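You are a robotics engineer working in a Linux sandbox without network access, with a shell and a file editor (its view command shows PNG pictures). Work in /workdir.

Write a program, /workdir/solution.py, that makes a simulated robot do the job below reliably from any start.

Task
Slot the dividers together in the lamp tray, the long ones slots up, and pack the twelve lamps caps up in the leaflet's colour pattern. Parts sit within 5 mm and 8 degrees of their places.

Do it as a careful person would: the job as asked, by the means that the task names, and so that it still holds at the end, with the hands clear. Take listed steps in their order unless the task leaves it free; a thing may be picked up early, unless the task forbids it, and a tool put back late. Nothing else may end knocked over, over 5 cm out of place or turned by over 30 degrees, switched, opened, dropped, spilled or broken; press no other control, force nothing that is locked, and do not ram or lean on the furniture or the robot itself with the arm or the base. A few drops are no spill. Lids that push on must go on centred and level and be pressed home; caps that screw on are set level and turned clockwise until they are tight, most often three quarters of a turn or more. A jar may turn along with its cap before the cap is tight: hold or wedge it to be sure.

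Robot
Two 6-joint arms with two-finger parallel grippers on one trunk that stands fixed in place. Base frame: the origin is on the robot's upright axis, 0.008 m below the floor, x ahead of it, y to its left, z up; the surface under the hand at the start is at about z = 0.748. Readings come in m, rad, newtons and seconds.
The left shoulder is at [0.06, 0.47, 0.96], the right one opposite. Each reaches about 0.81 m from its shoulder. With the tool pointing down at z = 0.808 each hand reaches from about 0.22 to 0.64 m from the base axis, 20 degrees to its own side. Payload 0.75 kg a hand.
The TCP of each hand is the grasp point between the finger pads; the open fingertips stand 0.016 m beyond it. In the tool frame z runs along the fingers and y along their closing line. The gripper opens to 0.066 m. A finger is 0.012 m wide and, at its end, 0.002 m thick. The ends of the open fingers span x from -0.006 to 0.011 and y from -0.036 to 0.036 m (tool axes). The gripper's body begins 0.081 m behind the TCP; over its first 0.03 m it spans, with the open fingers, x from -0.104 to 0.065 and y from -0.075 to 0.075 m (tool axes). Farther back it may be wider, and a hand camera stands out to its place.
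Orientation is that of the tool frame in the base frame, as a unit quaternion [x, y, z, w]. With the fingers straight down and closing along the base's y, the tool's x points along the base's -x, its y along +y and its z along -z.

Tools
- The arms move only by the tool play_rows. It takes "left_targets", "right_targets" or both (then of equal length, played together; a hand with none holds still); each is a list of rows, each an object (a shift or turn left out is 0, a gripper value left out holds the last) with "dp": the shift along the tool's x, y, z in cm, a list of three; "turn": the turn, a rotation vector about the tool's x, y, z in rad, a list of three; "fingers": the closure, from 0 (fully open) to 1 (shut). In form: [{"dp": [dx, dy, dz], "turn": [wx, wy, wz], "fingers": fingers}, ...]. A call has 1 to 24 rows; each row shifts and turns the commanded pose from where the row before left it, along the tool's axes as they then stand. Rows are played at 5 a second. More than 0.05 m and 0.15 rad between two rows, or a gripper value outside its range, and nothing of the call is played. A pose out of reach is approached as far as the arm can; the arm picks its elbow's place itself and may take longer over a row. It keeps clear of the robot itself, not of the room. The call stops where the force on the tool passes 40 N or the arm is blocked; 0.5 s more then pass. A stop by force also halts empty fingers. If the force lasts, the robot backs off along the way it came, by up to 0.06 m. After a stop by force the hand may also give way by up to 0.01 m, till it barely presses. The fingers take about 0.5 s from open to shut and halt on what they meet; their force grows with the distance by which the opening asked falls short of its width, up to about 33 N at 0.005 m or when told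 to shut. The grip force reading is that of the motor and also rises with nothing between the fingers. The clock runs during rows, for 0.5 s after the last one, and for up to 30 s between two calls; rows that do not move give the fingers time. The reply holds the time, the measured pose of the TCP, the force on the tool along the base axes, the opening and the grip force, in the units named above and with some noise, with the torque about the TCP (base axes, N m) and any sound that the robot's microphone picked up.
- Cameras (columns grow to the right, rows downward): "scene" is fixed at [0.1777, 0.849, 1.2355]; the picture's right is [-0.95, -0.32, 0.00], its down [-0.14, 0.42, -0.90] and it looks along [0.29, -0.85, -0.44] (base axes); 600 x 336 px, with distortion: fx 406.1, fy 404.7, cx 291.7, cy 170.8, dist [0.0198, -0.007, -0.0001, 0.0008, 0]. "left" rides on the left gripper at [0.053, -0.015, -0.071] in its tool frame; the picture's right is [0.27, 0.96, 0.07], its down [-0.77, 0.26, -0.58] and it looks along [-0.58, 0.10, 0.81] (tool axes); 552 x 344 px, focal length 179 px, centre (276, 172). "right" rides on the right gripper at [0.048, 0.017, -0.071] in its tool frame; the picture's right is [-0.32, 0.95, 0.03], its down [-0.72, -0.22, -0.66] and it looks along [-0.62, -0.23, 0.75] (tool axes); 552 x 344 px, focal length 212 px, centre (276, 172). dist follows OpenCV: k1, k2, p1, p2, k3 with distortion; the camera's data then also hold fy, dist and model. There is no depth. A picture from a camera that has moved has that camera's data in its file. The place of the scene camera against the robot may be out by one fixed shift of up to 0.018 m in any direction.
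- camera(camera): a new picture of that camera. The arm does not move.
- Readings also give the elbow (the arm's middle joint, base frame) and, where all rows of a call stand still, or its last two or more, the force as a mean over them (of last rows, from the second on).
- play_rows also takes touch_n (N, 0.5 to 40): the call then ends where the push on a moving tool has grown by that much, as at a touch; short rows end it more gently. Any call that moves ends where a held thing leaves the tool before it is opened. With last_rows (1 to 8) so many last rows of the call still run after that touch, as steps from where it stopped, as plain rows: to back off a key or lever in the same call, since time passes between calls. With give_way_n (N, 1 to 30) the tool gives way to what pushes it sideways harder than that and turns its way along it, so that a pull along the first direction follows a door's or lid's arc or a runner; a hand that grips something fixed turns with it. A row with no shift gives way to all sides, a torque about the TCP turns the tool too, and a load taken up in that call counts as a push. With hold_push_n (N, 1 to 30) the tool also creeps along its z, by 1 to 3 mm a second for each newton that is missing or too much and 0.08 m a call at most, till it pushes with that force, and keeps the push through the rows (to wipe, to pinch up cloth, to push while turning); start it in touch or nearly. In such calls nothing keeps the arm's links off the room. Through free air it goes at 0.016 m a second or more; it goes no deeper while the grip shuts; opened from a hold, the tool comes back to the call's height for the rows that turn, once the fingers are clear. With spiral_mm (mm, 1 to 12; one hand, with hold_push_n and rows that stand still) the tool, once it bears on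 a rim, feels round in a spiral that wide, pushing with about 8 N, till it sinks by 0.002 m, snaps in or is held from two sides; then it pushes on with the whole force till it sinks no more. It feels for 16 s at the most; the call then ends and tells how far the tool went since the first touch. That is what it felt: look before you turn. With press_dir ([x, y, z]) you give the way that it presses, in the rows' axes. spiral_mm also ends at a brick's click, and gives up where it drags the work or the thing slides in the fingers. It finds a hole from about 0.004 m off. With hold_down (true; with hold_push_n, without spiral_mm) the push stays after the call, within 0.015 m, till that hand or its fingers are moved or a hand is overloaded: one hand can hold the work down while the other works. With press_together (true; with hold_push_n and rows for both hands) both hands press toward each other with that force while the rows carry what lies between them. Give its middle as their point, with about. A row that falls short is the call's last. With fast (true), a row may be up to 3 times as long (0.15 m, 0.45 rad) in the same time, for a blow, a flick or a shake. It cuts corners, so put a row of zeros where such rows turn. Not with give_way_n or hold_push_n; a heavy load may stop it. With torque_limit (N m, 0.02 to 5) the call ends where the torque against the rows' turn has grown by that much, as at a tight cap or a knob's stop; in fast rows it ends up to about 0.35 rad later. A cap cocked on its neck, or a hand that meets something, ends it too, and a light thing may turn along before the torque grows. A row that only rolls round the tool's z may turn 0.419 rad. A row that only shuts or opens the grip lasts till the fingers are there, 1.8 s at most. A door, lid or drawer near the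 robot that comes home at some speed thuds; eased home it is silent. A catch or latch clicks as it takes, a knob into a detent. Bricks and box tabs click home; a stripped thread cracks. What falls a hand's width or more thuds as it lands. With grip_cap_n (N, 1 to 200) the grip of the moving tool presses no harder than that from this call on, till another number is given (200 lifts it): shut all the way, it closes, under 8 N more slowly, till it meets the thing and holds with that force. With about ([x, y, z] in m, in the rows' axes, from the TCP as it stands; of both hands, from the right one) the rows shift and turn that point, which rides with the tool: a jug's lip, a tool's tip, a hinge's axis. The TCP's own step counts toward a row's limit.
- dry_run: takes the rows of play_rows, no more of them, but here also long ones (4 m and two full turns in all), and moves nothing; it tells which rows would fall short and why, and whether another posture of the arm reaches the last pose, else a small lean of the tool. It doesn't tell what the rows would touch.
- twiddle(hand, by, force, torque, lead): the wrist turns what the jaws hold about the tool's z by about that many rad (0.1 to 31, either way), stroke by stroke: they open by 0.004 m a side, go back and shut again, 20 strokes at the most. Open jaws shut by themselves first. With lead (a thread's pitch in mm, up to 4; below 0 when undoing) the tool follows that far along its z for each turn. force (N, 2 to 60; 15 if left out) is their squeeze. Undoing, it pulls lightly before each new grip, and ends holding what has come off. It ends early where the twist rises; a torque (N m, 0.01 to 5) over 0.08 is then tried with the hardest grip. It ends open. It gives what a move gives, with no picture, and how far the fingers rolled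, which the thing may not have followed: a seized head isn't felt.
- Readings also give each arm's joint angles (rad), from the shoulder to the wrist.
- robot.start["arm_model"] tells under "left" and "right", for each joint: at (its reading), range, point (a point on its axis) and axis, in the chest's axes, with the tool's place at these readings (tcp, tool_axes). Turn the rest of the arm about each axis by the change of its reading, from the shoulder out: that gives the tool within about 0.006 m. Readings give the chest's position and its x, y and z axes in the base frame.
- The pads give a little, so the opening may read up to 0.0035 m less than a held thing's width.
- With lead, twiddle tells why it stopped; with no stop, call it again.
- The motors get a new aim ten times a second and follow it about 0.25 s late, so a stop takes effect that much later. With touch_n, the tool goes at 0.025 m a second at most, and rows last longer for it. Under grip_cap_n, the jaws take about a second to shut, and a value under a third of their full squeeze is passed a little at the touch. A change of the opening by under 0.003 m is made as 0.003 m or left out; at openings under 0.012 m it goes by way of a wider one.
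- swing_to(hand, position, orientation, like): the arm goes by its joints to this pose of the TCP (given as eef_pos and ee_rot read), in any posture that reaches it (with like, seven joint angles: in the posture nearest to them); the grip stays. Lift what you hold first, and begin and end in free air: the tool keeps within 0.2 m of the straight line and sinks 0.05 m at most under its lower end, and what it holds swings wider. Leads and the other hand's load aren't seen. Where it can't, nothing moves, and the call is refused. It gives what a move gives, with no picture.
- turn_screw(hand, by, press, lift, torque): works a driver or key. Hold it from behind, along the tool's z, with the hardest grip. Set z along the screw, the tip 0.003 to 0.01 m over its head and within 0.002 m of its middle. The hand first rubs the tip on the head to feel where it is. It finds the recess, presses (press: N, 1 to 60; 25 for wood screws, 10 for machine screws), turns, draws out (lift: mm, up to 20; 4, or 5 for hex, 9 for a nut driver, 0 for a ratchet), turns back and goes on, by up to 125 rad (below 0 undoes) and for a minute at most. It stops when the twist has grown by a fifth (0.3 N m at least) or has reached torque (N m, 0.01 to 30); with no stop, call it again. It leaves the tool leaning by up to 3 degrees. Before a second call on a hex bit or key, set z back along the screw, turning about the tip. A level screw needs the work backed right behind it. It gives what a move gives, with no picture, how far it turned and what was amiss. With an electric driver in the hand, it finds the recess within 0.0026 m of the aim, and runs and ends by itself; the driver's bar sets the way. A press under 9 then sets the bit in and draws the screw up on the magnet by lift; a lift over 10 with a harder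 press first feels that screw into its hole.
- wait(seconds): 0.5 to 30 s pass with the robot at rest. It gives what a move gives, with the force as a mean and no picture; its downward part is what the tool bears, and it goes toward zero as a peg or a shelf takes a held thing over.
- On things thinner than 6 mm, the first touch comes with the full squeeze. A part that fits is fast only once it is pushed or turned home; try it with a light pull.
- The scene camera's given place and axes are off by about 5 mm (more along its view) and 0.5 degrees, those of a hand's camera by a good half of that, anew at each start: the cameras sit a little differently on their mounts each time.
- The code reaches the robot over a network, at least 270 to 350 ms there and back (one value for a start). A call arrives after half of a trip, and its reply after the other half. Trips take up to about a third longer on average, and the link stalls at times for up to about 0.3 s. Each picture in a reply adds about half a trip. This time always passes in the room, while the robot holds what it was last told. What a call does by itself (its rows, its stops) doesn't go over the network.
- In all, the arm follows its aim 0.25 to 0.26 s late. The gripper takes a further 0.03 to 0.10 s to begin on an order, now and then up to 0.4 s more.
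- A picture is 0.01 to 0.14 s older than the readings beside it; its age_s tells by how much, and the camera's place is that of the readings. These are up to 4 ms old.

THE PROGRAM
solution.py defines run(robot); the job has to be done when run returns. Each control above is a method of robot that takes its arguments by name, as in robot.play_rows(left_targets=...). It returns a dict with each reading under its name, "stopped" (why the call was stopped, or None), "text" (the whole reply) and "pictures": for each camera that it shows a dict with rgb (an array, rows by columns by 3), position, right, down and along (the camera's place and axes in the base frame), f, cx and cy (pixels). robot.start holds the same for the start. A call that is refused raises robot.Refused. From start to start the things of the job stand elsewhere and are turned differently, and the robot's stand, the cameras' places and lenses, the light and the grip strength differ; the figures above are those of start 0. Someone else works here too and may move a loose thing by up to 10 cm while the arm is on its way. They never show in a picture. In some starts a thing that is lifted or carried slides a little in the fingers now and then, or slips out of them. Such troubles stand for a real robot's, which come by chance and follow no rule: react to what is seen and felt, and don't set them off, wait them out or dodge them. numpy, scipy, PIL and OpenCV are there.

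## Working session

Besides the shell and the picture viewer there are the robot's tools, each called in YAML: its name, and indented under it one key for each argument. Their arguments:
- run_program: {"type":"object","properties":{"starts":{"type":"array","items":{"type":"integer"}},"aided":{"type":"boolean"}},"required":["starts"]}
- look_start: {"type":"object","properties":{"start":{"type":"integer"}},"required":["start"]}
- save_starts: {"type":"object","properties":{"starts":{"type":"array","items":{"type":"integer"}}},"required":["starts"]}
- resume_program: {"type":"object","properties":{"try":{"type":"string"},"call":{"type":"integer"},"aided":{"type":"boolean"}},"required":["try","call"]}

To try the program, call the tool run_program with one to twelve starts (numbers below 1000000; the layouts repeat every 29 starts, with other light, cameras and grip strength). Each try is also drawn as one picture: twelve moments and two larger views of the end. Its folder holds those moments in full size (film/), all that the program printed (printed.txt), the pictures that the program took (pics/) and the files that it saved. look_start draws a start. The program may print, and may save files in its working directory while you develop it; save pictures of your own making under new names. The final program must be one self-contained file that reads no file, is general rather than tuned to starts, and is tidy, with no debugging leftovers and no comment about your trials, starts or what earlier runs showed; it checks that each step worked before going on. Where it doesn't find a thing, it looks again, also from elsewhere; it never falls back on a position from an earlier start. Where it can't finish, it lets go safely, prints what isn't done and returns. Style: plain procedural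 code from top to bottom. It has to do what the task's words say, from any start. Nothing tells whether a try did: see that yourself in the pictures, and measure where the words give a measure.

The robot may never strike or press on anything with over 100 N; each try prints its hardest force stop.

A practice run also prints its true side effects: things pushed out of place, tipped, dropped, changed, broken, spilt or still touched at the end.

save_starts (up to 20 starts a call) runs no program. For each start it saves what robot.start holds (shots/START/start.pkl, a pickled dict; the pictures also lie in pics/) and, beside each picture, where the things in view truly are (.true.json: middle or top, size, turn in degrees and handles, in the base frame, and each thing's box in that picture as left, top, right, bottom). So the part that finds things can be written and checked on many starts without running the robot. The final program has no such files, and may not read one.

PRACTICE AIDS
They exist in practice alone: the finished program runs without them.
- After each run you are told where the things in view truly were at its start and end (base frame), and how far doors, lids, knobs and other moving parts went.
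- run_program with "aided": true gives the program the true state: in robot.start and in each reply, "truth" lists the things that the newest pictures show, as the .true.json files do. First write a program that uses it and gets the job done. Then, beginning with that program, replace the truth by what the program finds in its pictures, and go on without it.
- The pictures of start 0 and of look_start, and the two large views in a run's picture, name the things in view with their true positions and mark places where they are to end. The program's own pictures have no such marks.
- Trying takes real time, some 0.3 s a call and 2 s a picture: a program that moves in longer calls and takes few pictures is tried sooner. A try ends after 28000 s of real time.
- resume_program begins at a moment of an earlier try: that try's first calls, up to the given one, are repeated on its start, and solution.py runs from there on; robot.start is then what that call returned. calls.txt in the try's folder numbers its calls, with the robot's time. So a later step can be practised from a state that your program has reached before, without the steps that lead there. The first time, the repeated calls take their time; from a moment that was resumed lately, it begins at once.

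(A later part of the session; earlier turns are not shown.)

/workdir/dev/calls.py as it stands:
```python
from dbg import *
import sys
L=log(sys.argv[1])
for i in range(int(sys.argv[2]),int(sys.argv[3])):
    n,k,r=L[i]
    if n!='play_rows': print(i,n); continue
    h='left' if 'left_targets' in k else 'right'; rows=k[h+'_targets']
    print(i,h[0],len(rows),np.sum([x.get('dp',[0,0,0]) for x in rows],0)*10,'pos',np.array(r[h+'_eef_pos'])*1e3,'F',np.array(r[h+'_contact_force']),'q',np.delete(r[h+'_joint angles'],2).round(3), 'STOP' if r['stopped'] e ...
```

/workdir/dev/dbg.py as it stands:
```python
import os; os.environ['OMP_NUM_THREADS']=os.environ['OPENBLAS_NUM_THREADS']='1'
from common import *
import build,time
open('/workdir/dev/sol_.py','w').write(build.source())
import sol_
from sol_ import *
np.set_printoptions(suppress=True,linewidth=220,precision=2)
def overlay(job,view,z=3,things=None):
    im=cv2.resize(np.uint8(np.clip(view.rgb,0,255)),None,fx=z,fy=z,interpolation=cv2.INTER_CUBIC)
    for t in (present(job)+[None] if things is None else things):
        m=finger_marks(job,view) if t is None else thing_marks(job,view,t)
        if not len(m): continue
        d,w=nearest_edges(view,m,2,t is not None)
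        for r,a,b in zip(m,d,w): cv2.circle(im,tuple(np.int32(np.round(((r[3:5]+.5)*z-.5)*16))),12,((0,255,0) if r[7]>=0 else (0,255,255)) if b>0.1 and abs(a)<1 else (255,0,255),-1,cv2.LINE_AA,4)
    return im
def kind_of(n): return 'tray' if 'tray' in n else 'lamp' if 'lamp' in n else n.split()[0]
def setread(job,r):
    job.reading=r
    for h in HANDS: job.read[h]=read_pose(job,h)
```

run_program:
  starts: [66,67,68,69,70,71,72,73,74,75]
  aided: true

```text
start 66: the program ran to its end; ended at 957 s after 541 calls; force stops 0; side effects: none; picture: runs/018_start66/film.png
truly, at the start (base frame, m): lamp tray middle [0.414, 0.033, 0.765], turned -93.0 degrees; long divider middle [0.29, 0.318, 0.773], turned -77.0 degrees; long divider middle [0.328, 0.327, 0.773], turned -77.0 degrees; short divider middle [0.29, -0.288, 0.773], turned 111.0 degrees; short divider middle [0.327, -0.274, 0.773], turned 111.0 degrees; short divider middle [0.364, -0.26, 0.773], turned 111.0 degrees; red lamp middle [0.391, -0.415, 0.791], turned 86.0 degrees; blue lamp middle [0.744, -0.228, 0.791], turned -180.0 degrees; yellow lamp middle [0.602, -0.079, 0.791], turned 177.0 degrees; red lamp middle [0.445, -0.379, 0.791], turned -167.0 degrees; blue lamp middle [0.291, -0.126, 0.791], turned -14.0 degrees; yellow lamp middle [0.411, 0.323, 0.791], turned 91.0 degrees; red lamp middle [0.522, 0.392, 0.791], turned -13.0 degrees; blue lamp middle [0.596, 0.051, 0.791], turned 175.0 degrees; yellow lamp middle [0.281, 0.071, 0.791], turned -142.0 degrees; red lamp middle [0.58, -0.17, 0.791], turned -32.0 degrees
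truly, at the end (base frame, m): lamp tray middle [0.412, 0.032, 0.765], turned -93.0 degrees; long divider middle [0.437, 0.03, 0.772], turned -93.0 degrees; long divider middle [0.388, 0.033, 0.772], turned -93.0 degrees; short divider middle [0.41, -0.017, 0.772], turned 177.0 degrees; short divider middle [0.412, 0.032, 0.772], turned 177.0 degrees; short divider middle [0.415, 0.08, 0.772], turned -2.0 degrees; red lamp middle [0.369, 0.109, 0.795], turned 22.0 degrees; blue lamp middle [0.46, 0.006, 0.795], turned 179.0 degrees; yellow lamp middle [0.46, -0.043, 0.795], turned -170.0 degrees; red lamp middle [0.36, -0.039, 0.795], turned 131.0 degrees; blue lamp middle [0.417, 0.105, 0.795], turned 1.0 degrees; yellow lamp middle [0.414, 0.055, 0.795], turned 149.0 degrees; red lamp middle [0.463, 0.053, 0.795], turned -60.0 degrees; blue lamp middle [0.41, -0.042, 0.795], turned 128.0 degrees; yellow lamp middle [0.466, 0.102, 0.795], turned -127.0 degrees; red lamp middle [0.411, 0.009, 0.795], turned -49.0 degrees
[98] Setback: the long divider didn't go into its place
[541] Done: the dividers are slotted together and the lamps stand in the leaflet's pattern.

start 67: the program ran to its end; ended at 961 s after 507 calls; force stops 0; side effects: none; picture: runs/018_start67/film.png
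truly, at the start (base frame, m): lamp tray middle [0.419, -0.127, 0.773], turned -103.0 degrees; long divider middle [0.394, 0.133, 0.781], turned -102.0 degrees; long divider middle [0.432, 0.124, 0.781], turned -102.0 degrees; short divider middle [0.285, -0.336, 0.781], turned 116.0 degrees; short divider middle [0.32, -0.318, 0.781], turned 116.0 degrees; short divider middle [0.356, -0.3, 0.781], turned 116.0 degrees; red lamp middle [0.44, -0.492, 0.799], turned 53.0 degrees; blue lamp middle [0.628, -0.064, 0.799], turned -87.0 degrees; yellow lamp middle [0.455, -0.321, 0.799], turned -173.0 degrees; red lamp middle [0.269, -0.131, 0.799], turned 73.0 degrees; blue lamp middle [0.4, -0.4, 0.799], turned -30.0 degrees; yellow lamp middle [0.67, 0.207, 0.799], turned 128.0 degrees; red lamp middle [0.316, 0.001, 0.799], turned -92.0 degrees; blue lamp middle [0.463, -0.55, 0.799], turned -122.0 degrees; yellow lamp middle [0.569, -0.422, 0.799], turned 157.0 degrees; red lamp middle [0.557, 0.107, 0.799], turned -79.0 degrees
truly, at the end (base frame, m): lamp tray middle [0.421, -0.128, 0.773], turned -103.0 degrees; long divider middle [0.445, -0.134, 0.78], turned -103.0 degrees; long divider middle [0.397, -0.123, 0.78], turned -103.0 degrees; short divider middle [0.432, -0.081, 0.78], turned -13.0 degrees; short divider middle [0.421, -0.129, 0.78], turned -13.0 degrees; short divider middle [0.41, -0.176, 0.78], turned -12.0 degrees; red lamp middle [0.356, -0.189, 0.803], turned -3.0 degrees; blue lamp middle [0.437, -0.057, 0.803], turned -132.0 degrees; yellow lamp middle [0.366, -0.143, 0.803], turned 114.0 degrees; red lamp middle [0.415, -0.154, 0.803], turned -45.0 degrees; blue lamp middle [0.403, -0.201, 0.803], turned -96.0 degrees; yellow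 lamp middle [0.427, -0.106, 0.803], turned 85.0 degrees; red lamp middle [0.39, -0.045, 0.803], turned -134.0 degrees; blue lamp middle [0.463, -0.164, 0.803], turned -55.0 degrees; yellow lamp middle [0.451, -0.212, 0.803], turned -155.0 degrees; red lamp middle [0.474, -0.116, 0.803], turned -17.0 degrees
[507] Done: the dividers are slotted together and the lamps stand in the leaflet's pattern.

start 68: the program ran to its end; ended at 1222 s after 602 calls; force stops 0; side effects: none; picture: runs/018_start68/film.png
truly, at the start (base frame, m): lamp tray middle [0.401, 0.064, 0.757], turned -106.0 degrees; long divider middle [0.37, 0.437, 0.765], turned -98.0 degrees; long divider middle [0.412, 0.431, 0.765], turned -98.0 degrees; short divider middle [0.268, -0.214, 0.765], turned 49.0 degrees; short divider middle [0.301, -0.242, 0.765], turned 49.0 degrees; short divider middle [0.333, -0.27, 0.765], turned 49.0 degrees; red lamp middle [0.611, 0.301, 0.785], turned -72.0 degrees; yellow lamp middle [0.721, 0.545, 0.785], turned -135.0 degrees; blue lamp middle [0.559, -0.239, 0.785], turned 114.0 degrees; red lamp middle [0.628, 0.196, 0.785], turned -118.0 degrees; yellow lamp middle [0.523, -0.068, 0.785], turned 118.0 degrees; blue lamp middle [0.491, -0.385, 0.785], turned 4.0 degrees; red lamp middle [0.435, 0.236, 0.785], turned 12.0 degrees; yellow lamp middle [0.385, -0.092, 0.785], turned -95.0 degrees; blue lamp middle [0.581, 0.412, 0.785], turned 95.0 degrees; red lamp middle [0.515, 0.435, 0.785], turned 26.0 degrees
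truly, at the end (base frame, m): lamp tray middle [0.401, 0.061, 0.757], turned -106.0 degrees; long divider middle [0.427, 0.053, 0.764], turned 74.0 degrees; long divider middle [0.375, 0.068, 0.764], turned 74.0 degrees; short divider middle [0.386, 0.01, 0.764], turned -17.0 degrees; short divider middle [0.401, 0.061, 0.764], turned -17.0 degrees; short divider middle [0.416, 0.112, 0.764], turned -17.0 degrees; red lamp middle [0.394, 0.035, 0.789], turned 138.0 degrees; yellow lamp middle [0.446, 0.019, 0.789], turned 166.0 degrees; blue lamp middle [0.431, -0.029, 0.789], turned 129.0 degrees; red lamp middle [0.46, 0.072, 0.789], turned -128.0 degrees; yellow lamp middle [0.378, -0.016, 0.789], turned 119.0 degrees; blue lamp middle [0.343, 0.053, 0.789], turned 65.0 degrees; red lamp middle [0.374, 0.151, 0.789], turned -47.0 degrees; yellow lamp middle [0.426, 0.137, 0.789], turned -93.0 degrees; blue lamp middle [0.475, 0.124, 0.789], turned 36.0 degrees; red lamp middle [0.327, 0.001, 0.789], turned -31.0 degrees
[519] Setback: the left hand doesn't get to its place
[602] Done: the dividers are slotted together and the lamps stand in the leaflet's pattern.

start 69: the program ran to its end; ended at 999 s after 521 calls; force stops 0; side effects: none; picture: runs/018_start69/film.png
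truly, at the start (base frame, m): lamp tray middle [0.428, 0.06, 0.755], turned -84.0 degrees; long divider middle [0.327, 0.398, 0.762], turned -83.0 degrees; long divider middle [0.367, 0.403, 0.762], turned -83.0 degrees; short divider middle [0.36, -0.236, 0.762], turned 102.0 degrees; short divider middle [0.399, -0.228, 0.762], turned -79.0 degrees; short divider middle [0.438, -0.22, 0.762], turned 102.0 degrees; red lamp middle [0.376, -0.402, 0.781], turned 79.0 degrees; blue lamp middle [0.345, -0.117, 0.781], turned 133.0 degrees; yellow lamp middle [0.576, 0.218, 0.781], turned -87.0 degrees; red lamp middle [0.507, 0.54, 0.781], turned 23.0 degrees; blue lamp middle [0.277, 0.169, 0.781], turned 98.0 degrees; yellow lamp middle [0.487, 0.276, 0.781], turned 16.0 degrees; red lamp middle [0.577, 0.05, 0.781], turned -33.0 degrees; blue lamp middle [0.603, 0.132, 0.781], turned -100.0 degrees; yellow lamp middle [0.282, 0.037, 0.781], turned 157.0 degrees; red lamp middle [0.614, -0.351, 0.781], turned 175.0 degrees
truly, at the end (base frame, m): lamp tray middle [0.425, 0.06, 0.755], turned -84.0 degrees; long divider middle [0.45, 0.062, 0.761], turned -85.0 degrees; long divider middle [0.401, 0.057, 0.761], turned -85.0 degrees; short divider middle [0.43, 0.011, 0.761], turned 5.0 degrees; short divider middle [0.426, 0.06, 0.761], turned -174.0 degrees; short divider middle [0.421, 0.109, 0.761], turned 6.0 degrees; red lamp middle [0.371, 0.128, 0.785], turned 25.0 degrees; blue lamp middle [0.374, 0.078, 0.785], turned 140.0 degrees; yellow lamp middle [0.483, -0.009, 0.785], turned -111.0 degrees; red lamp middle [0.383, -0.018, 0.785], turned -16.0 degrees; blue lamp middle [0.419, 0.133, 0.785], turned -165.0 degrees; yellow lamp middle [0.424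, 0.084, 0.785], turned 98.0 degrees; red lamp middle [0.428, 0.035, 0.785], turned -57.0 degrees; blue lamp middle [0.433, -0.014, 0.785], turned -123.0 degrees; yellow lamp middle [0.379, 0.03, 0.785], turned 88.0 degrees; red lamp middle [0.471, 0.09, 0.785], turned 121.0 degrees
[521] Done: the dividers are slotted together and the lamps stand in the leaflet's pattern.

start 70: the program ran to its end; ended at 1016 s after 540 calls; force stops 4, the hardest at 40 N; side effects: none; picture: runs/018_start70/film.png
truly, at the start (base frame, m): lamp tray middle [0.509, -0.029, 0.755], turned -68.0 degrees; long divider middle [0.29, 0.253, 0.762], turned -74.0 degrees; long divider middle [0.327, 0.264, 0.762], turned -74.0 degrees; short divider middle [0.297, -0.361, 0.762], turned 97.0 degrees; short divider middle [0.335, -0.356, 0.762], turned 97.0 degrees; short divider middle [0.374, -0.351, 0.762], turned 97.0 degrees; red lamp middle [0.53, -0.262, 0.78], turned -49.0 degrees; blue lamp middle [0.382, 0.326, 0.78], turned 166.0 degrees; yellow lamp middle [0.583, 0.151, 0.78], turned -77.0 degrees; red lamp middle [0.44, 0.189, 0.78], turned 112.0 degrees; blue lamp middle [0.651, 0.309, 0.78], turned 14.0 degrees; yellow lamp middle [0.345, -0.107, 0.78], turned 84.0 degrees; red lamp middle [0.448, -0.414, 0.78], turned 166.0 degrees; blue lamp middle [0.59, 0.246, 0.78], turned -161.0 degrees; yellow lamp middle [0.51, -0.189, 0.78], turned -179.0 degrees; red lamp middle [0.507, -0.354, 0.78], turned 63.0 degrees
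truly, at the end (base frame, m): lamp tray middle [0.512, -0.023, 0.755], turned -67.0 degrees; long divider middle [0.534, -0.013, 0.761], turned -67.0 degrees; long divider middle [0.489, -0.032, 0.761], turned 113.0 degrees; short divider middle [0.512, -0.023, 0.761], turned -157.0 degrees; short divider middle [0.493, 0.022, 0.761], turned -158.0 degrees; short divider middle [0.53, -0.067, 0.761], turned -157.0 degrees; red lamp middle [0.547, 0.017, 0.784], turned -41.0 degrees; blue lamp middle [0.483, 0.044, 0.784], turned -6.0 degrees; yellow lamp middle [0.502, -0.001, 0.784], turned -83.0 degrees; red lamp middle [0.52, -0.045, 0.784], turned -15.0 degrees; blue lamp middle [0.565, -0.026, 0.784], turned -38.0 degrees; yellow lamp middle [0.477, -0.064, 0.784], turned 109.0 degrees; red lamp middle [0.495, -0.109, 0.784], turned 55.0 degrees; blue lamp middle [0.459, -0.021, 0.784], turned 177.0 degrees; yellow lamp middle [0.585, -0.07, 0.784], turned -126.0 degrees; red lamp middle [0.441, 0.026, 0.784], turned 157.0 degrees
[380] Setback: the right arm stopped: stopped in row 4 (right hand): the force on the tool passed its limit at 40 N (the readings are from after the stop); the commanded pose is now the measured one
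[382] Setback: the right arm stopped: stopped in row 3 (right hand): the force on the tool passed its limit at 40 N (the readings are from after the stop); the commanded pose is now the measured one
[383] Setback: the right arm stopped: stopped in row 3 (right hand): the force on the tool passed its limit at 40 N (the readings are from after the stop); the commanded pose is now the measured one
[385] Setback: the right arm stopped: stopped in row 4 (right hand): the force on the tool passed its limit at 40 N (the readings are from after the stop); the commanded pose is now the measured one
[540] Done: the dividers are slotted together and the lamps stand in the leaflet's pattern.

start 71: the program ran to its end; ended at 997 s after 535 calls; force stops 0; side effects: none; picture: runs/018_start71/film.png
truly, at the start (base frame, m): lamp tray middle [0.458, -0.106, 0.768], turned -89.0 degrees; long divider middle [0.326, 0.225, 0.777], turned -105.0 degrees; long divider middle [0.368, 0.214, 0.777], turned -105.0 degrees; short divider middle [0.205, -0.4, 0.772], turned 73.0 degrees; short divider middle [0.265, -0.422, 0.777], turned 74.0 degrees; short divider middle [0.307, -0.434, 0.777], turned 74.0 degrees; blue lamp middle [0.422, -0.407, 0.797], turned 135.0 degrees; yellow lamp middle [0.679, 0.246, 0.797], turned 167.0 degrees; red lamp middle [0.53, 0.295, 0.797], turned -117.0 degrees; blue lamp middle [0.284, -0.167, 0.797], turned 53.0 degrees; yellow lamp middle [0.642, -0.365, 0.797], turned -118.0 degrees; red lamp middle [0.331, 0.025, 0.797], turned -148.0 degrees; blue lamp middle [0.353, -0.275, 0.797], turned 140.0 degrees; yellow lamp middle [0.508, -0.323, 0.797], turned 77.0 degrees; red lamp middle [0.39, -0.469, 0.797],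 turned -5.0 degrees; blue lamp middle [0.434, 0.211, 0.797], turned -163.0 degrees
truly, at the end (base frame, m): lamp tray middle [0.458, -0.106, 0.768], turned -89.0 degrees; long divider middle [0.486, -0.105, 0.776], turned -89.0 degrees; long divider middle [0.431, -0.106, 0.776], turned -89.0 degrees; short divider middle [0.457, -0.05, 0.776], turned -180.0 degrees; short divider middle [0.458, -0.106, 0.776], turned 0.0 degrees; short divider middle [0.459, -0.16, 0.776], turned 1.0 degrees; blue lamp middle [0.459, -0.131, 0.802], turned 167.0 degrees; yellow lamp middle [0.457, -0.024, 0.802], turned 167.0 degrees; red lamp middle [0.404, -0.134, 0.802], turned 156.0 degrees; blue lamp middle [0.401, -0.024, 0.802], turned 39.0 degrees; yellow lamp middle [0.515, -0.132, 0.802], turned -87.0 degrees; red lamp middle [0.458, -0.078, 0.802], turned 139.0 degrees; blue lamp middle [0.404, -0.187, 0.802], turned 158.0 degrees; yellow lamp middle [0.46, -0.189, 0.802], turned 93.0 degrees; red lamp middle [0.514, -0.187, 0.802], turned 42.0 degrees; blue lamp middle [0.513, -0.078, 0.802], turned 109.0 degrees
[449] Setback: the yellow lamp has slid in the fingers, or its place has moved
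[470] Setback: the red lamp isn't where it was
[535] Done: the dividers are slotted together and the lamps stand in the leaflet's pattern.

start 72: the program ran to its end; ended at 1004 s after 584 calls; force stops 0; side effects: none; picture: runs/018_start72/film.png
truly, at the start (base frame, m): lamp tray middle [0.416, 0.105, 0.77], turned 74.0 degrees; long divider middle [0.277, 0.407, 0.777], turned -94.0 degrees; long divider middle [0.317, 0.404, 0.777], turned -94.0 degrees; short divider middle [0.416, -0.181, 0.777], turned 116.0 degrees; short divider middle [0.452, -0.164, 0.777], turned 116.0 degrees; short divider middle [0.488, -0.146, 0.777], turned 116.0 degrees; red lamp middle [0.575, -0.091, 0.796], turned -70.0 degrees; yellow lamp middle [0.437, 0.563, 0.796], turned 121.0 degrees; blue lamp middle [0.574, 0.388, 0.796], turned -145.0 degrees; red lamp middle [0.617, 0.214, 0.796], turned 33.0 degrees; yellow lamp middle [0.466, 0.635, 0.796], turned -9.0 degrees; blue lamp middle [0.655, 0.149, 0.796], turned 33.0 degrees; red lamp middle [0.433, 0.471, 0.796], turned -110.0 degrees; yellow lamp middle [0.685, -0.118, 0.796], turned 95.0 degrees; blue lamp middle [0.613, 0.049, 0.796], turned 65.0 degrees; red lamp middle [0.638, -0.064, 0.796], turned -13.0 degrees
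truly, at the end (base frame, m): lamp tray middle [0.415, 0.11, 0.77], turned 74.0 degrees; long divider middle [0.439, 0.103, 0.776], turned -106.0 degrees; long divider middle [0.391, 0.117, 0.776], turned -106.0 degrees; short divider middle [0.401, 0.062, 0.776], turned 163.0 degrees; short divider middle [0.415, 0.11, 0.776], turned 164.0 degrees; short divider middle [0.429, 0.158, 0.776], turned 163.0 degrees; red lamp middle [0.41, 0.086, 0.8], turned -24.0 degrees; yellow lamp middle [0.374, 0.146, 0.8], turned 48.0 degrees; blue lamp middle [0.422, 0.134, 0.8], turned 153.0 degrees; red lamp middle [0.346, 0.053, 0.8], turned 4.0 degrees; yellow lamp middle [0.436, 0.182, 0.8], turned -98.0 degrees; blue lamp middle [0.484, 0.167, 0.8], turned 123.0 degrees; red lamp middle [0.388, 0.196, 0.8], turned -167.0 degrees; yellow lamp middle [0.455, 0.073, 0.8], turned 139.0 degrees; blue lamp middle [0.443, 0.024, 0.8], turned 81.0 degrees; red lamp middle [0.471, 0.119, 0.8], turned 33.0 degrees
[103] Setback: the long divider didn't go into its place
[237] Setback: the left arm stopped: stopped in row 5 (left hand): the held thing left the tool; the commanded pose is now the measured one
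[453] Setback: the left arm stopped: stopped in row 6 (left hand): the held thing left the tool; the commanded pose is now the measured one
[584] Done: the dividers are slotted together and the lamps stand in the leaflet's pattern.

start 73: the program ran to its end; ended at 1086 s after 584 calls; force stops 0; side effects: none; picture: runs/018_start73/film.png
truly, at the start (base frame, m): lamp tray middle [0.52, -0.095, 0.774], turned -115.0 degrees; long divider middle [0.389, 0.173, 0.782], turned -109.0 degrees; long divider middle [0.43, 0.159, 0.782], turned -109.0 degrees; short divider middle [0.357, -0.346, 0.782], turned 71.0 degrees; short divider middle [0.398, -0.36, 0.782], turned 71.0 degrees; short divider middle [0.439, -0.374, 0.782], turned 71.0 degrees; red lamp middle [0.527, -0.273, 0.802], turned -172.0 degrees; yellow lamp middle [0.514, -0.472, 0.802], turned 54.0 degrees; blue lamp middle [0.315, -0.527, 0.802], turned -155.0 degrees; red lamp middle [0.751, 0.269, 0.802], turned 180.0 degrees; yellow lamp middle [0.656, -0.097, 0.802], turned 167.0 degrees; blue lamp middle [0.333, -0.144, 0.802], turned -9.0 degrees; red lamp middle [0.516, 0.299, 0.802], turned -25.0 degrees; yellow lamp middle [0.635, -0.235, 0.802], turned -47.0 degrees; blue lamp middle [0.716, 0.102, 0.802], turned -150.0 degrees; red lamp middle [0.628, 0.2, 0.802], turned -166.0 degrees
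truly, at the end (base frame, m): lamp tray middle [0.521, -0.097, 0.774], turned -115.0 degrees; long divider middle [0.546, -0.109, 0.781], turned -115.0 degrees; long divider middle [0.497, -0.085, 0.781], turned -115.0 degrees; short divider middle [0.544, -0.048, 0.781], turned -26.0 degrees; short divider middle [0.521, -0.097, 0.781], turned 155.0 degrees; short divider middle [0.498, -0.146, 0.781], turned -26.0 degrees; red lamp middle [0.583, -0.096, 0.806], turned 178.0 degrees; yellow lamp middle [0.485, -0.17, 0.806], turned 76.0 degrees; blue lamp middle [0.459, -0.099, 0.806], turned -104.0 degrees; red lamp middle [0.506, -0.001, 0.806], turned 96.0 degrees; yellow lamp middle [0.555, -0.024, 0.806], turned 159.0 degrees; blue lamp middle [0.537, -0.194, 0.806], turned -162.0 degrees; red lamp middle [0.509, -0.121, 0.806], turned -108.0 degrees; yellow lamp middle [0.486, -0.048, 0.806], turned -18.0 degrees; blue lamp middle [0.604, -0.048, 0.806], turned -174.0 degrees; red lamp middle [0.437, -0.148, 0.806], turned -115.0 degrees
[584] Done: the dividers are slotted together and the lamps stand in the leaflet's pattern.

start 74: the program ran to its end; ended at 1043 s after 567 calls; force stops 0; side effects: none; picture: runs/018_start74/film.png
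truly, at the start (base frame, m): lamp tray middle [0.465, 0.021, 0.771], turned -94.0 degrees; long divider middle [0.293, 0.277, 0.779], turned -62.0 degrees; long divider middle [0.335, 0.29, 0.779], turned -62.0 degrees; short divider middle [0.304, -0.25, 0.779], turned 102.0 degrees; short divider middle [0.346, -0.241, 0.779], turned 102.0 degrees; short divider middle [0.387, -0.232, 0.779], turned 102.0 degrees; red lamp middle [0.708, -0.38, 0.799], turned 47.0 degrees; yellow lamp middle [0.467, -0.27, 0.799], turned -67.0 degrees; blue lamp middle [0.551, 0.336, 0.799], turned 58.0 degrees; red lamp middle [0.448, 0.367, 0.799], turned -119.0 degrees; yellow lamp middle [0.333, -0.02, 0.799], turned -48.0 degrees; blue lamp middle [0.525, -0.365, 0.799], turned -65.0 degrees; red lamp middle [0.559, 0.415, 0.799], turned 152.0 degrees; yellow lamp middle [0.472, -0.209, 0.799], turned -81.0 degrees; blue lamp middle [0.272, 0.09, 0.799], turned -45.0 degrees; red lamp middle [0.594, -0.201, 0.799], turned -90.0 degrees
truly, at the end (base frame, m): lamp tray middle [0.462, 0.02, 0.771], turned -94.0 degrees; long divider middle [0.488, 0.019, 0.778], turned -94.0 degrees; long divider middle [0.435, 0.022, 0.778], turned 86.0 degrees; short divider middle [0.462, 0.02, 0.778], turned 176.0 degrees; short divider middle [0.458, -0.032, 0.778], turned -4.0 degrees; short divider middle [0.466, 0.073, 0.778], turned -4.0 degrees; red lamp middle [0.516, 0.042, 0.803], turned 118.0 degrees; yellow lamp middle [0.411, 0.051, 0.803], turned -10.0 degrees; blue lamp middle [0.509, -0.062, 0.803], turned 145.0 degrees; red lamp middle [0.415, 0.101, 0.803], turned -151.0 degrees; yellow lamp middle [0.455, -0.059, 0.803], turned -65.0 degrees; blue lamp middle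 [0.464, 0.047, 0.803], turned 113.0 degrees; red lamp middle [0.404, -0.055, 0.803], turned 89.0 degrees; yellow lamp middle [0.467, 0.099, 0.803], turned -9.0 degrees; blue lamp middle [0.408, -0.002, 0.803], turned -33.0 degrees; red lamp middle [0.458, -0.005, 0.803], turned -78.0 degrees
[318] Setback: the blue lamp didn't go into its place
[385] Setback: the right hand doesn't get to its place
[567] Done: the dividers are slotted together and the lamps stand in the leaflet's pattern.

start 75: the program ran to its end; ended at 933 s after 505 calls; force stops 0; side effects: none; picture: runs/018_start75/film.png
truly, at the start (base frame, m): lamp tray middle [0.42, 0.083, 0.771], turned 99.0 degrees; long divider middle [0.268, 0.312, 0.779], turned -91.0 degrees; long divider middle [0.307, 0.312, 0.779], turned -91.0 degrees; short divider middle [0.303, -0.138, 0.779], turned 75.0 degrees; short divider middle [0.341, -0.148, 0.779], turned 75.0 degrees; short divider middle [0.379, -0.158, 0.779], turned 75.0 degrees; red lamp middle [0.488, -0.39, 0.797], turned 168.0 degrees; yellow lamp middle [0.474, -0.304, 0.797], turned 51.0 degrees; blue lamp middle [0.349, 0.443, 0.797], turned 42.0 degrees; red lamp middle [0.416, 0.451, 0.797], turned 153.0 degrees; yellow lamp middle [0.277, 0.162, 0.797], turned -86.0 degrees; blue lamp middle [0.48, 0.375, 0.797], turned -124.0 degrees; red lamp middle [0.554, 0.24, 0.797], turned 118.0 degrees; yellow lamp middle [0.486, -0.136, 0.797], turned -16.0 degrees; blue lamp middle [0.592, -0.022, 0.797], turned 69.0 degrees; red lamp middle [0.411, 0.372, 0.797], turned 56.0 degrees
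truly, at the end (base frame, m): lamp tray middle [0.421, 0.08, 0.771], turned 99.0 degrees; long divider middle [0.445, 0.084, 0.778], turned -81.0 degrees; long divider middle [0.397, 0.076, 0.778], turned -81.0 degrees; short divider middle [0.429, 0.032, 0.778], turned -171.0 degrees; short divider middle [0.421, 0.08, 0.778], turned -171.0 degrees; short divider middle [0.413, 0.128, 0.778], turned -171.0 degrees; red lamp middle [0.426, 0.056, 0.801], turned -107.0 degrees; yellow lamp middle [0.37, 0.098, 0.801], turned 81.0 degrees; blue lamp middle [0.458, 0.159, 0.801], turned -7.0 degrees; red lamp middle [0.361, 0.144, 0.801], turned -151.0 degrees; yellow lamp middle [0.41, 0.152, 0.801], turned 30.0 degrees; blue lamp middle [0.416, 0.106, 0.801], turned -153.0 degrees; red lamp middle [0.384, 0.0, 0.801], turned 173.0 degrees; yellow lamp middle [0.434, 0.009, 0.801], turned 10.0 degrees; blue lamp middle [0.482, 0.017, 0.801], turned 64.0 degrees; red lamp middle [0.465, 0.112, 0.801], turned 22.0 degrees
[505] Done: the dividers are slotted together and the lamps stand in the leaflet's pattern.
```

```bash
cd /workdir; ls; ls dev dev/src; wc -l dev/src/*.py; ls runs | tail -20
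```

```text
dev
pics
runs
shots
solution.py
start0
view
dev:
ba.py
ba6.pkl
build.py
calls.py
common.py
crop.py
dbg.py
e1.py
e2.py
ed.py
fing.py
fing2.py
fing3.py
fit6.pkl
good_013.py
jl.py
kin.py
leaf.pkl
leaf.py
lib0.py
ov.py
rel.py
slides.py
sol_.py
src
src_016
t1.py
t2.py
t3.py
t4.py
t5.py
tctl.py
tp.py
tplan.py
trk.py
ts.sh
tsurvey.py
x_exp.py
x_log.py
x_probe.py
x_survey.py

dev/src:
10_head.py
20_models.py
30_filter.py
40_track.py
50_room.py
55_motion.py
60_find.py
65_leaflet.py
70_plan.py
80_look.py
85_steps.py
90_main.py
   177 dev/src/10_head.py
   150 dev/src/20_models.py
   125 dev/src/30_filter.py
   392 dev/src/40_track.py
   122 dev/src/50_room.py
   178 dev/src/55_motion.py
   149 dev/src/60_find.py
    60 dev/src/65_leaflet.py
   340 dev/src/70_plan.py
    99 dev/src/80_look.py
   171 dev/src/85_steps.py
    96 dev/src/90_main.py
  2059 total
016_start59
016_start61
016_start62
016_start63
016_start64
016_start65
017_start31
017_start59
017_start61
017_start64
018_start66
018_start67
018_start68
018_start69
018_start70
018_start71
018_start72
018_start73
018_start74
018_start75
```

```bash
cd /workdir; awk -F'[][ ]' '$2>=370 && $2<=395' runs/018_start70/out.txt | cut -c1-220; cd dev; python3 calls.py 018_start70 374 390
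```

```text
[370 721]   look r look_at 0.7s o65.7 tray 1.00/124 it 0.98/62 tilt 0.0 pad [-21.8 -87.  240.7] ang -17.6 | true [ 169.4 -100.6    1.1] 0
[373 726]   look r close_in 0.6s o47.7 tray 1.00/119 it 0.99/86 tilt 0.0 pad [ -0.   -0.1 117.1] ang -15.9 | true [ 169.3 -100.6    1.1] 0
[375 729]   look r close_in 0.4s o47.7 tray 1.00/77 it 0.96/123 tilt 0.0 pad [-0.3 -0.5 79.8] ang -16.0 | true [ 169.5 -100.5    1.1] 0
[377 731]   look r take 0.4s o23.6 tray 1.00/78 it 0.98/105 tilt 1.0 pad [-0.8 -1.2 79.3] ang -17.1 | true [ 169.4 -101.4    1.9] 0
[379 735]   look r take 0.7s o23.6 tray 1.00/84 it 0.98/105 tilt 0.9 pad [-0.9 -1.4 79.6] ang -17.1 | true [ 171.9  -98.8 -129.8] 0
[380 735]    !! stopped in row 4 (right hand): the force on the tool passed its limit at 40 N (the readings are from after the stop); the commanded pose is now the measured one []
[380 738] PRINT Setback: the right arm stopped: stopped in row 4 (right hand): the force on the tool passed its limit at 40 N (the readings are from after the stop); the commanded pose is now the measured one
[380 738] MOVE blue lamp #12 right  margin 9.0 tilt 17 held [538.7 -91.3 826.1]
[382 739]    !! stopped in row 3 (right hand): the force on the tool passed its limit at 40 N (the readings are from after the stop); the commanded pose is now the measured one []
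[382 740] PRINT Setback: the right arm stopped: stopped in row 3 (right hand): the force on the tool passed its limit at 40 N (the readings are from after the stop); the commanded pose is now the measured one
[382 740] MOVE blue lamp #12 right  margin 9.0 tilt 17 held [538.7 -91.3 826.1]
[383 740]    !! stopped in row 3 (right hand): the force on the tool passed its limit at 40 N (the readings are from after the stop); the commanded pose is now the measured one []
[383 742] PRINT Setback: the right arm stopped: stopped in row 3 (right hand): the force on the tool passed its limit at 40 N (the readings are from after the stop); the commanded pose is now the measured one
[383 742] MOVE blue lamp #12 right  margin 9.0 tilt 17 held [538.7 -91.3 826.1]
[385 743]    !! stopped in row 4 (right hand): the force on the tool passed its limit at 40 N (the readings are from after the stop); the commanded pose is now the measured one []
[385 744] PRINT Setback: the right arm stopped: stopped in row 4 (right hand): the force on the tool passed its limit at 40 N (the readings are from after the stop); the commanded pose is now the measured one
[385 744] MOVE blue lamp #12 right  margin 9.0 tilt 17 held [538.7 -91.3 826.1]
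[387 746]   look r watch 0.7s o23.6 tray 0.99/147 it 0.80/104 tilt 1.3 pad [-0.9 -1.4 79.6] ang -17.3 | true [  41.8   20.5 -138.6] 0
[389 750]   look r watch 0.7s o23.6 tray 0.99/164 it 0.89/104 tilt 1.4 pad [-1.  -1.4 79.6] ang -17.4 | true [ 41.6  17.5 -81.6] 0
374 r 4 [ 9.63 -0.44 34.66] pos [333.9  95.7 819.3] F [1.4 1.2 4.8] q [ 1.12  0.99  0.79 -0.02  1.1   0.07] 
375 camera
376 r 2 [0 0 0] pos [333.5  96.3 818.1] F [ -9.  -18.9   4.4] q [ 1.12  0.99  0.8  -0.01  1.09  0.07] 
377 camera
378 r 11 [ -44.63    2.84 -157.78] pos [330.2  94.1 950.2] F [ -2.8  -5.6 -10. ] q [ 1.13  0.94  0.44 -0.01  1.49  0.06] 
379 camera
380 r 10 [  79.17 -269.33  -20.3 ] pos [371.5  67.5 954.4] F [-19.1 -28.8  -8.3] q [ 1.04  0.89  0.53  0.02  1.45 -0.07] STOP
381 swing_to
382 r 9 [  68.81 -218.78  -46.95] pos [405.4  41.8 944.7] F [-18.7 -26.2  -8.8] q [ 0.96  0.89  0.57  0.05  1.44 -0.18] STOP
383 r 8 [  60.46 -176.43  -54.24] pos [426.1  24.5 954.6] F [-21.  -28.3  -8.3] q [ 0.91  0.86  0.58  0.08  1.44 -0.25] STOP
384 swing_to
385 r 7 [  56.63 -150.17  -42.73] pos [463.2  -9.3 944.5] F [-6.5 -6.6 -2.4] q [ 0.82  0.86  0.62  0.11  1.42 -0.36] STOP
386 r 6 [  39.82 -102.09  -47.6 ] pos [540.  -94.5 960.4] F [23.3 16.3  1.4] q [ 0.61  0.81  0.68  0.18  1.39 -0.61] 
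387 camera
388 r 7 [27.26  3.8  82.96] pos [540.1 -91.8 903.4] F [6.2 3.3 7.4] q [ 0.61  0.81  0.86  0.19  1.21 -0.64] 
389 camera
```

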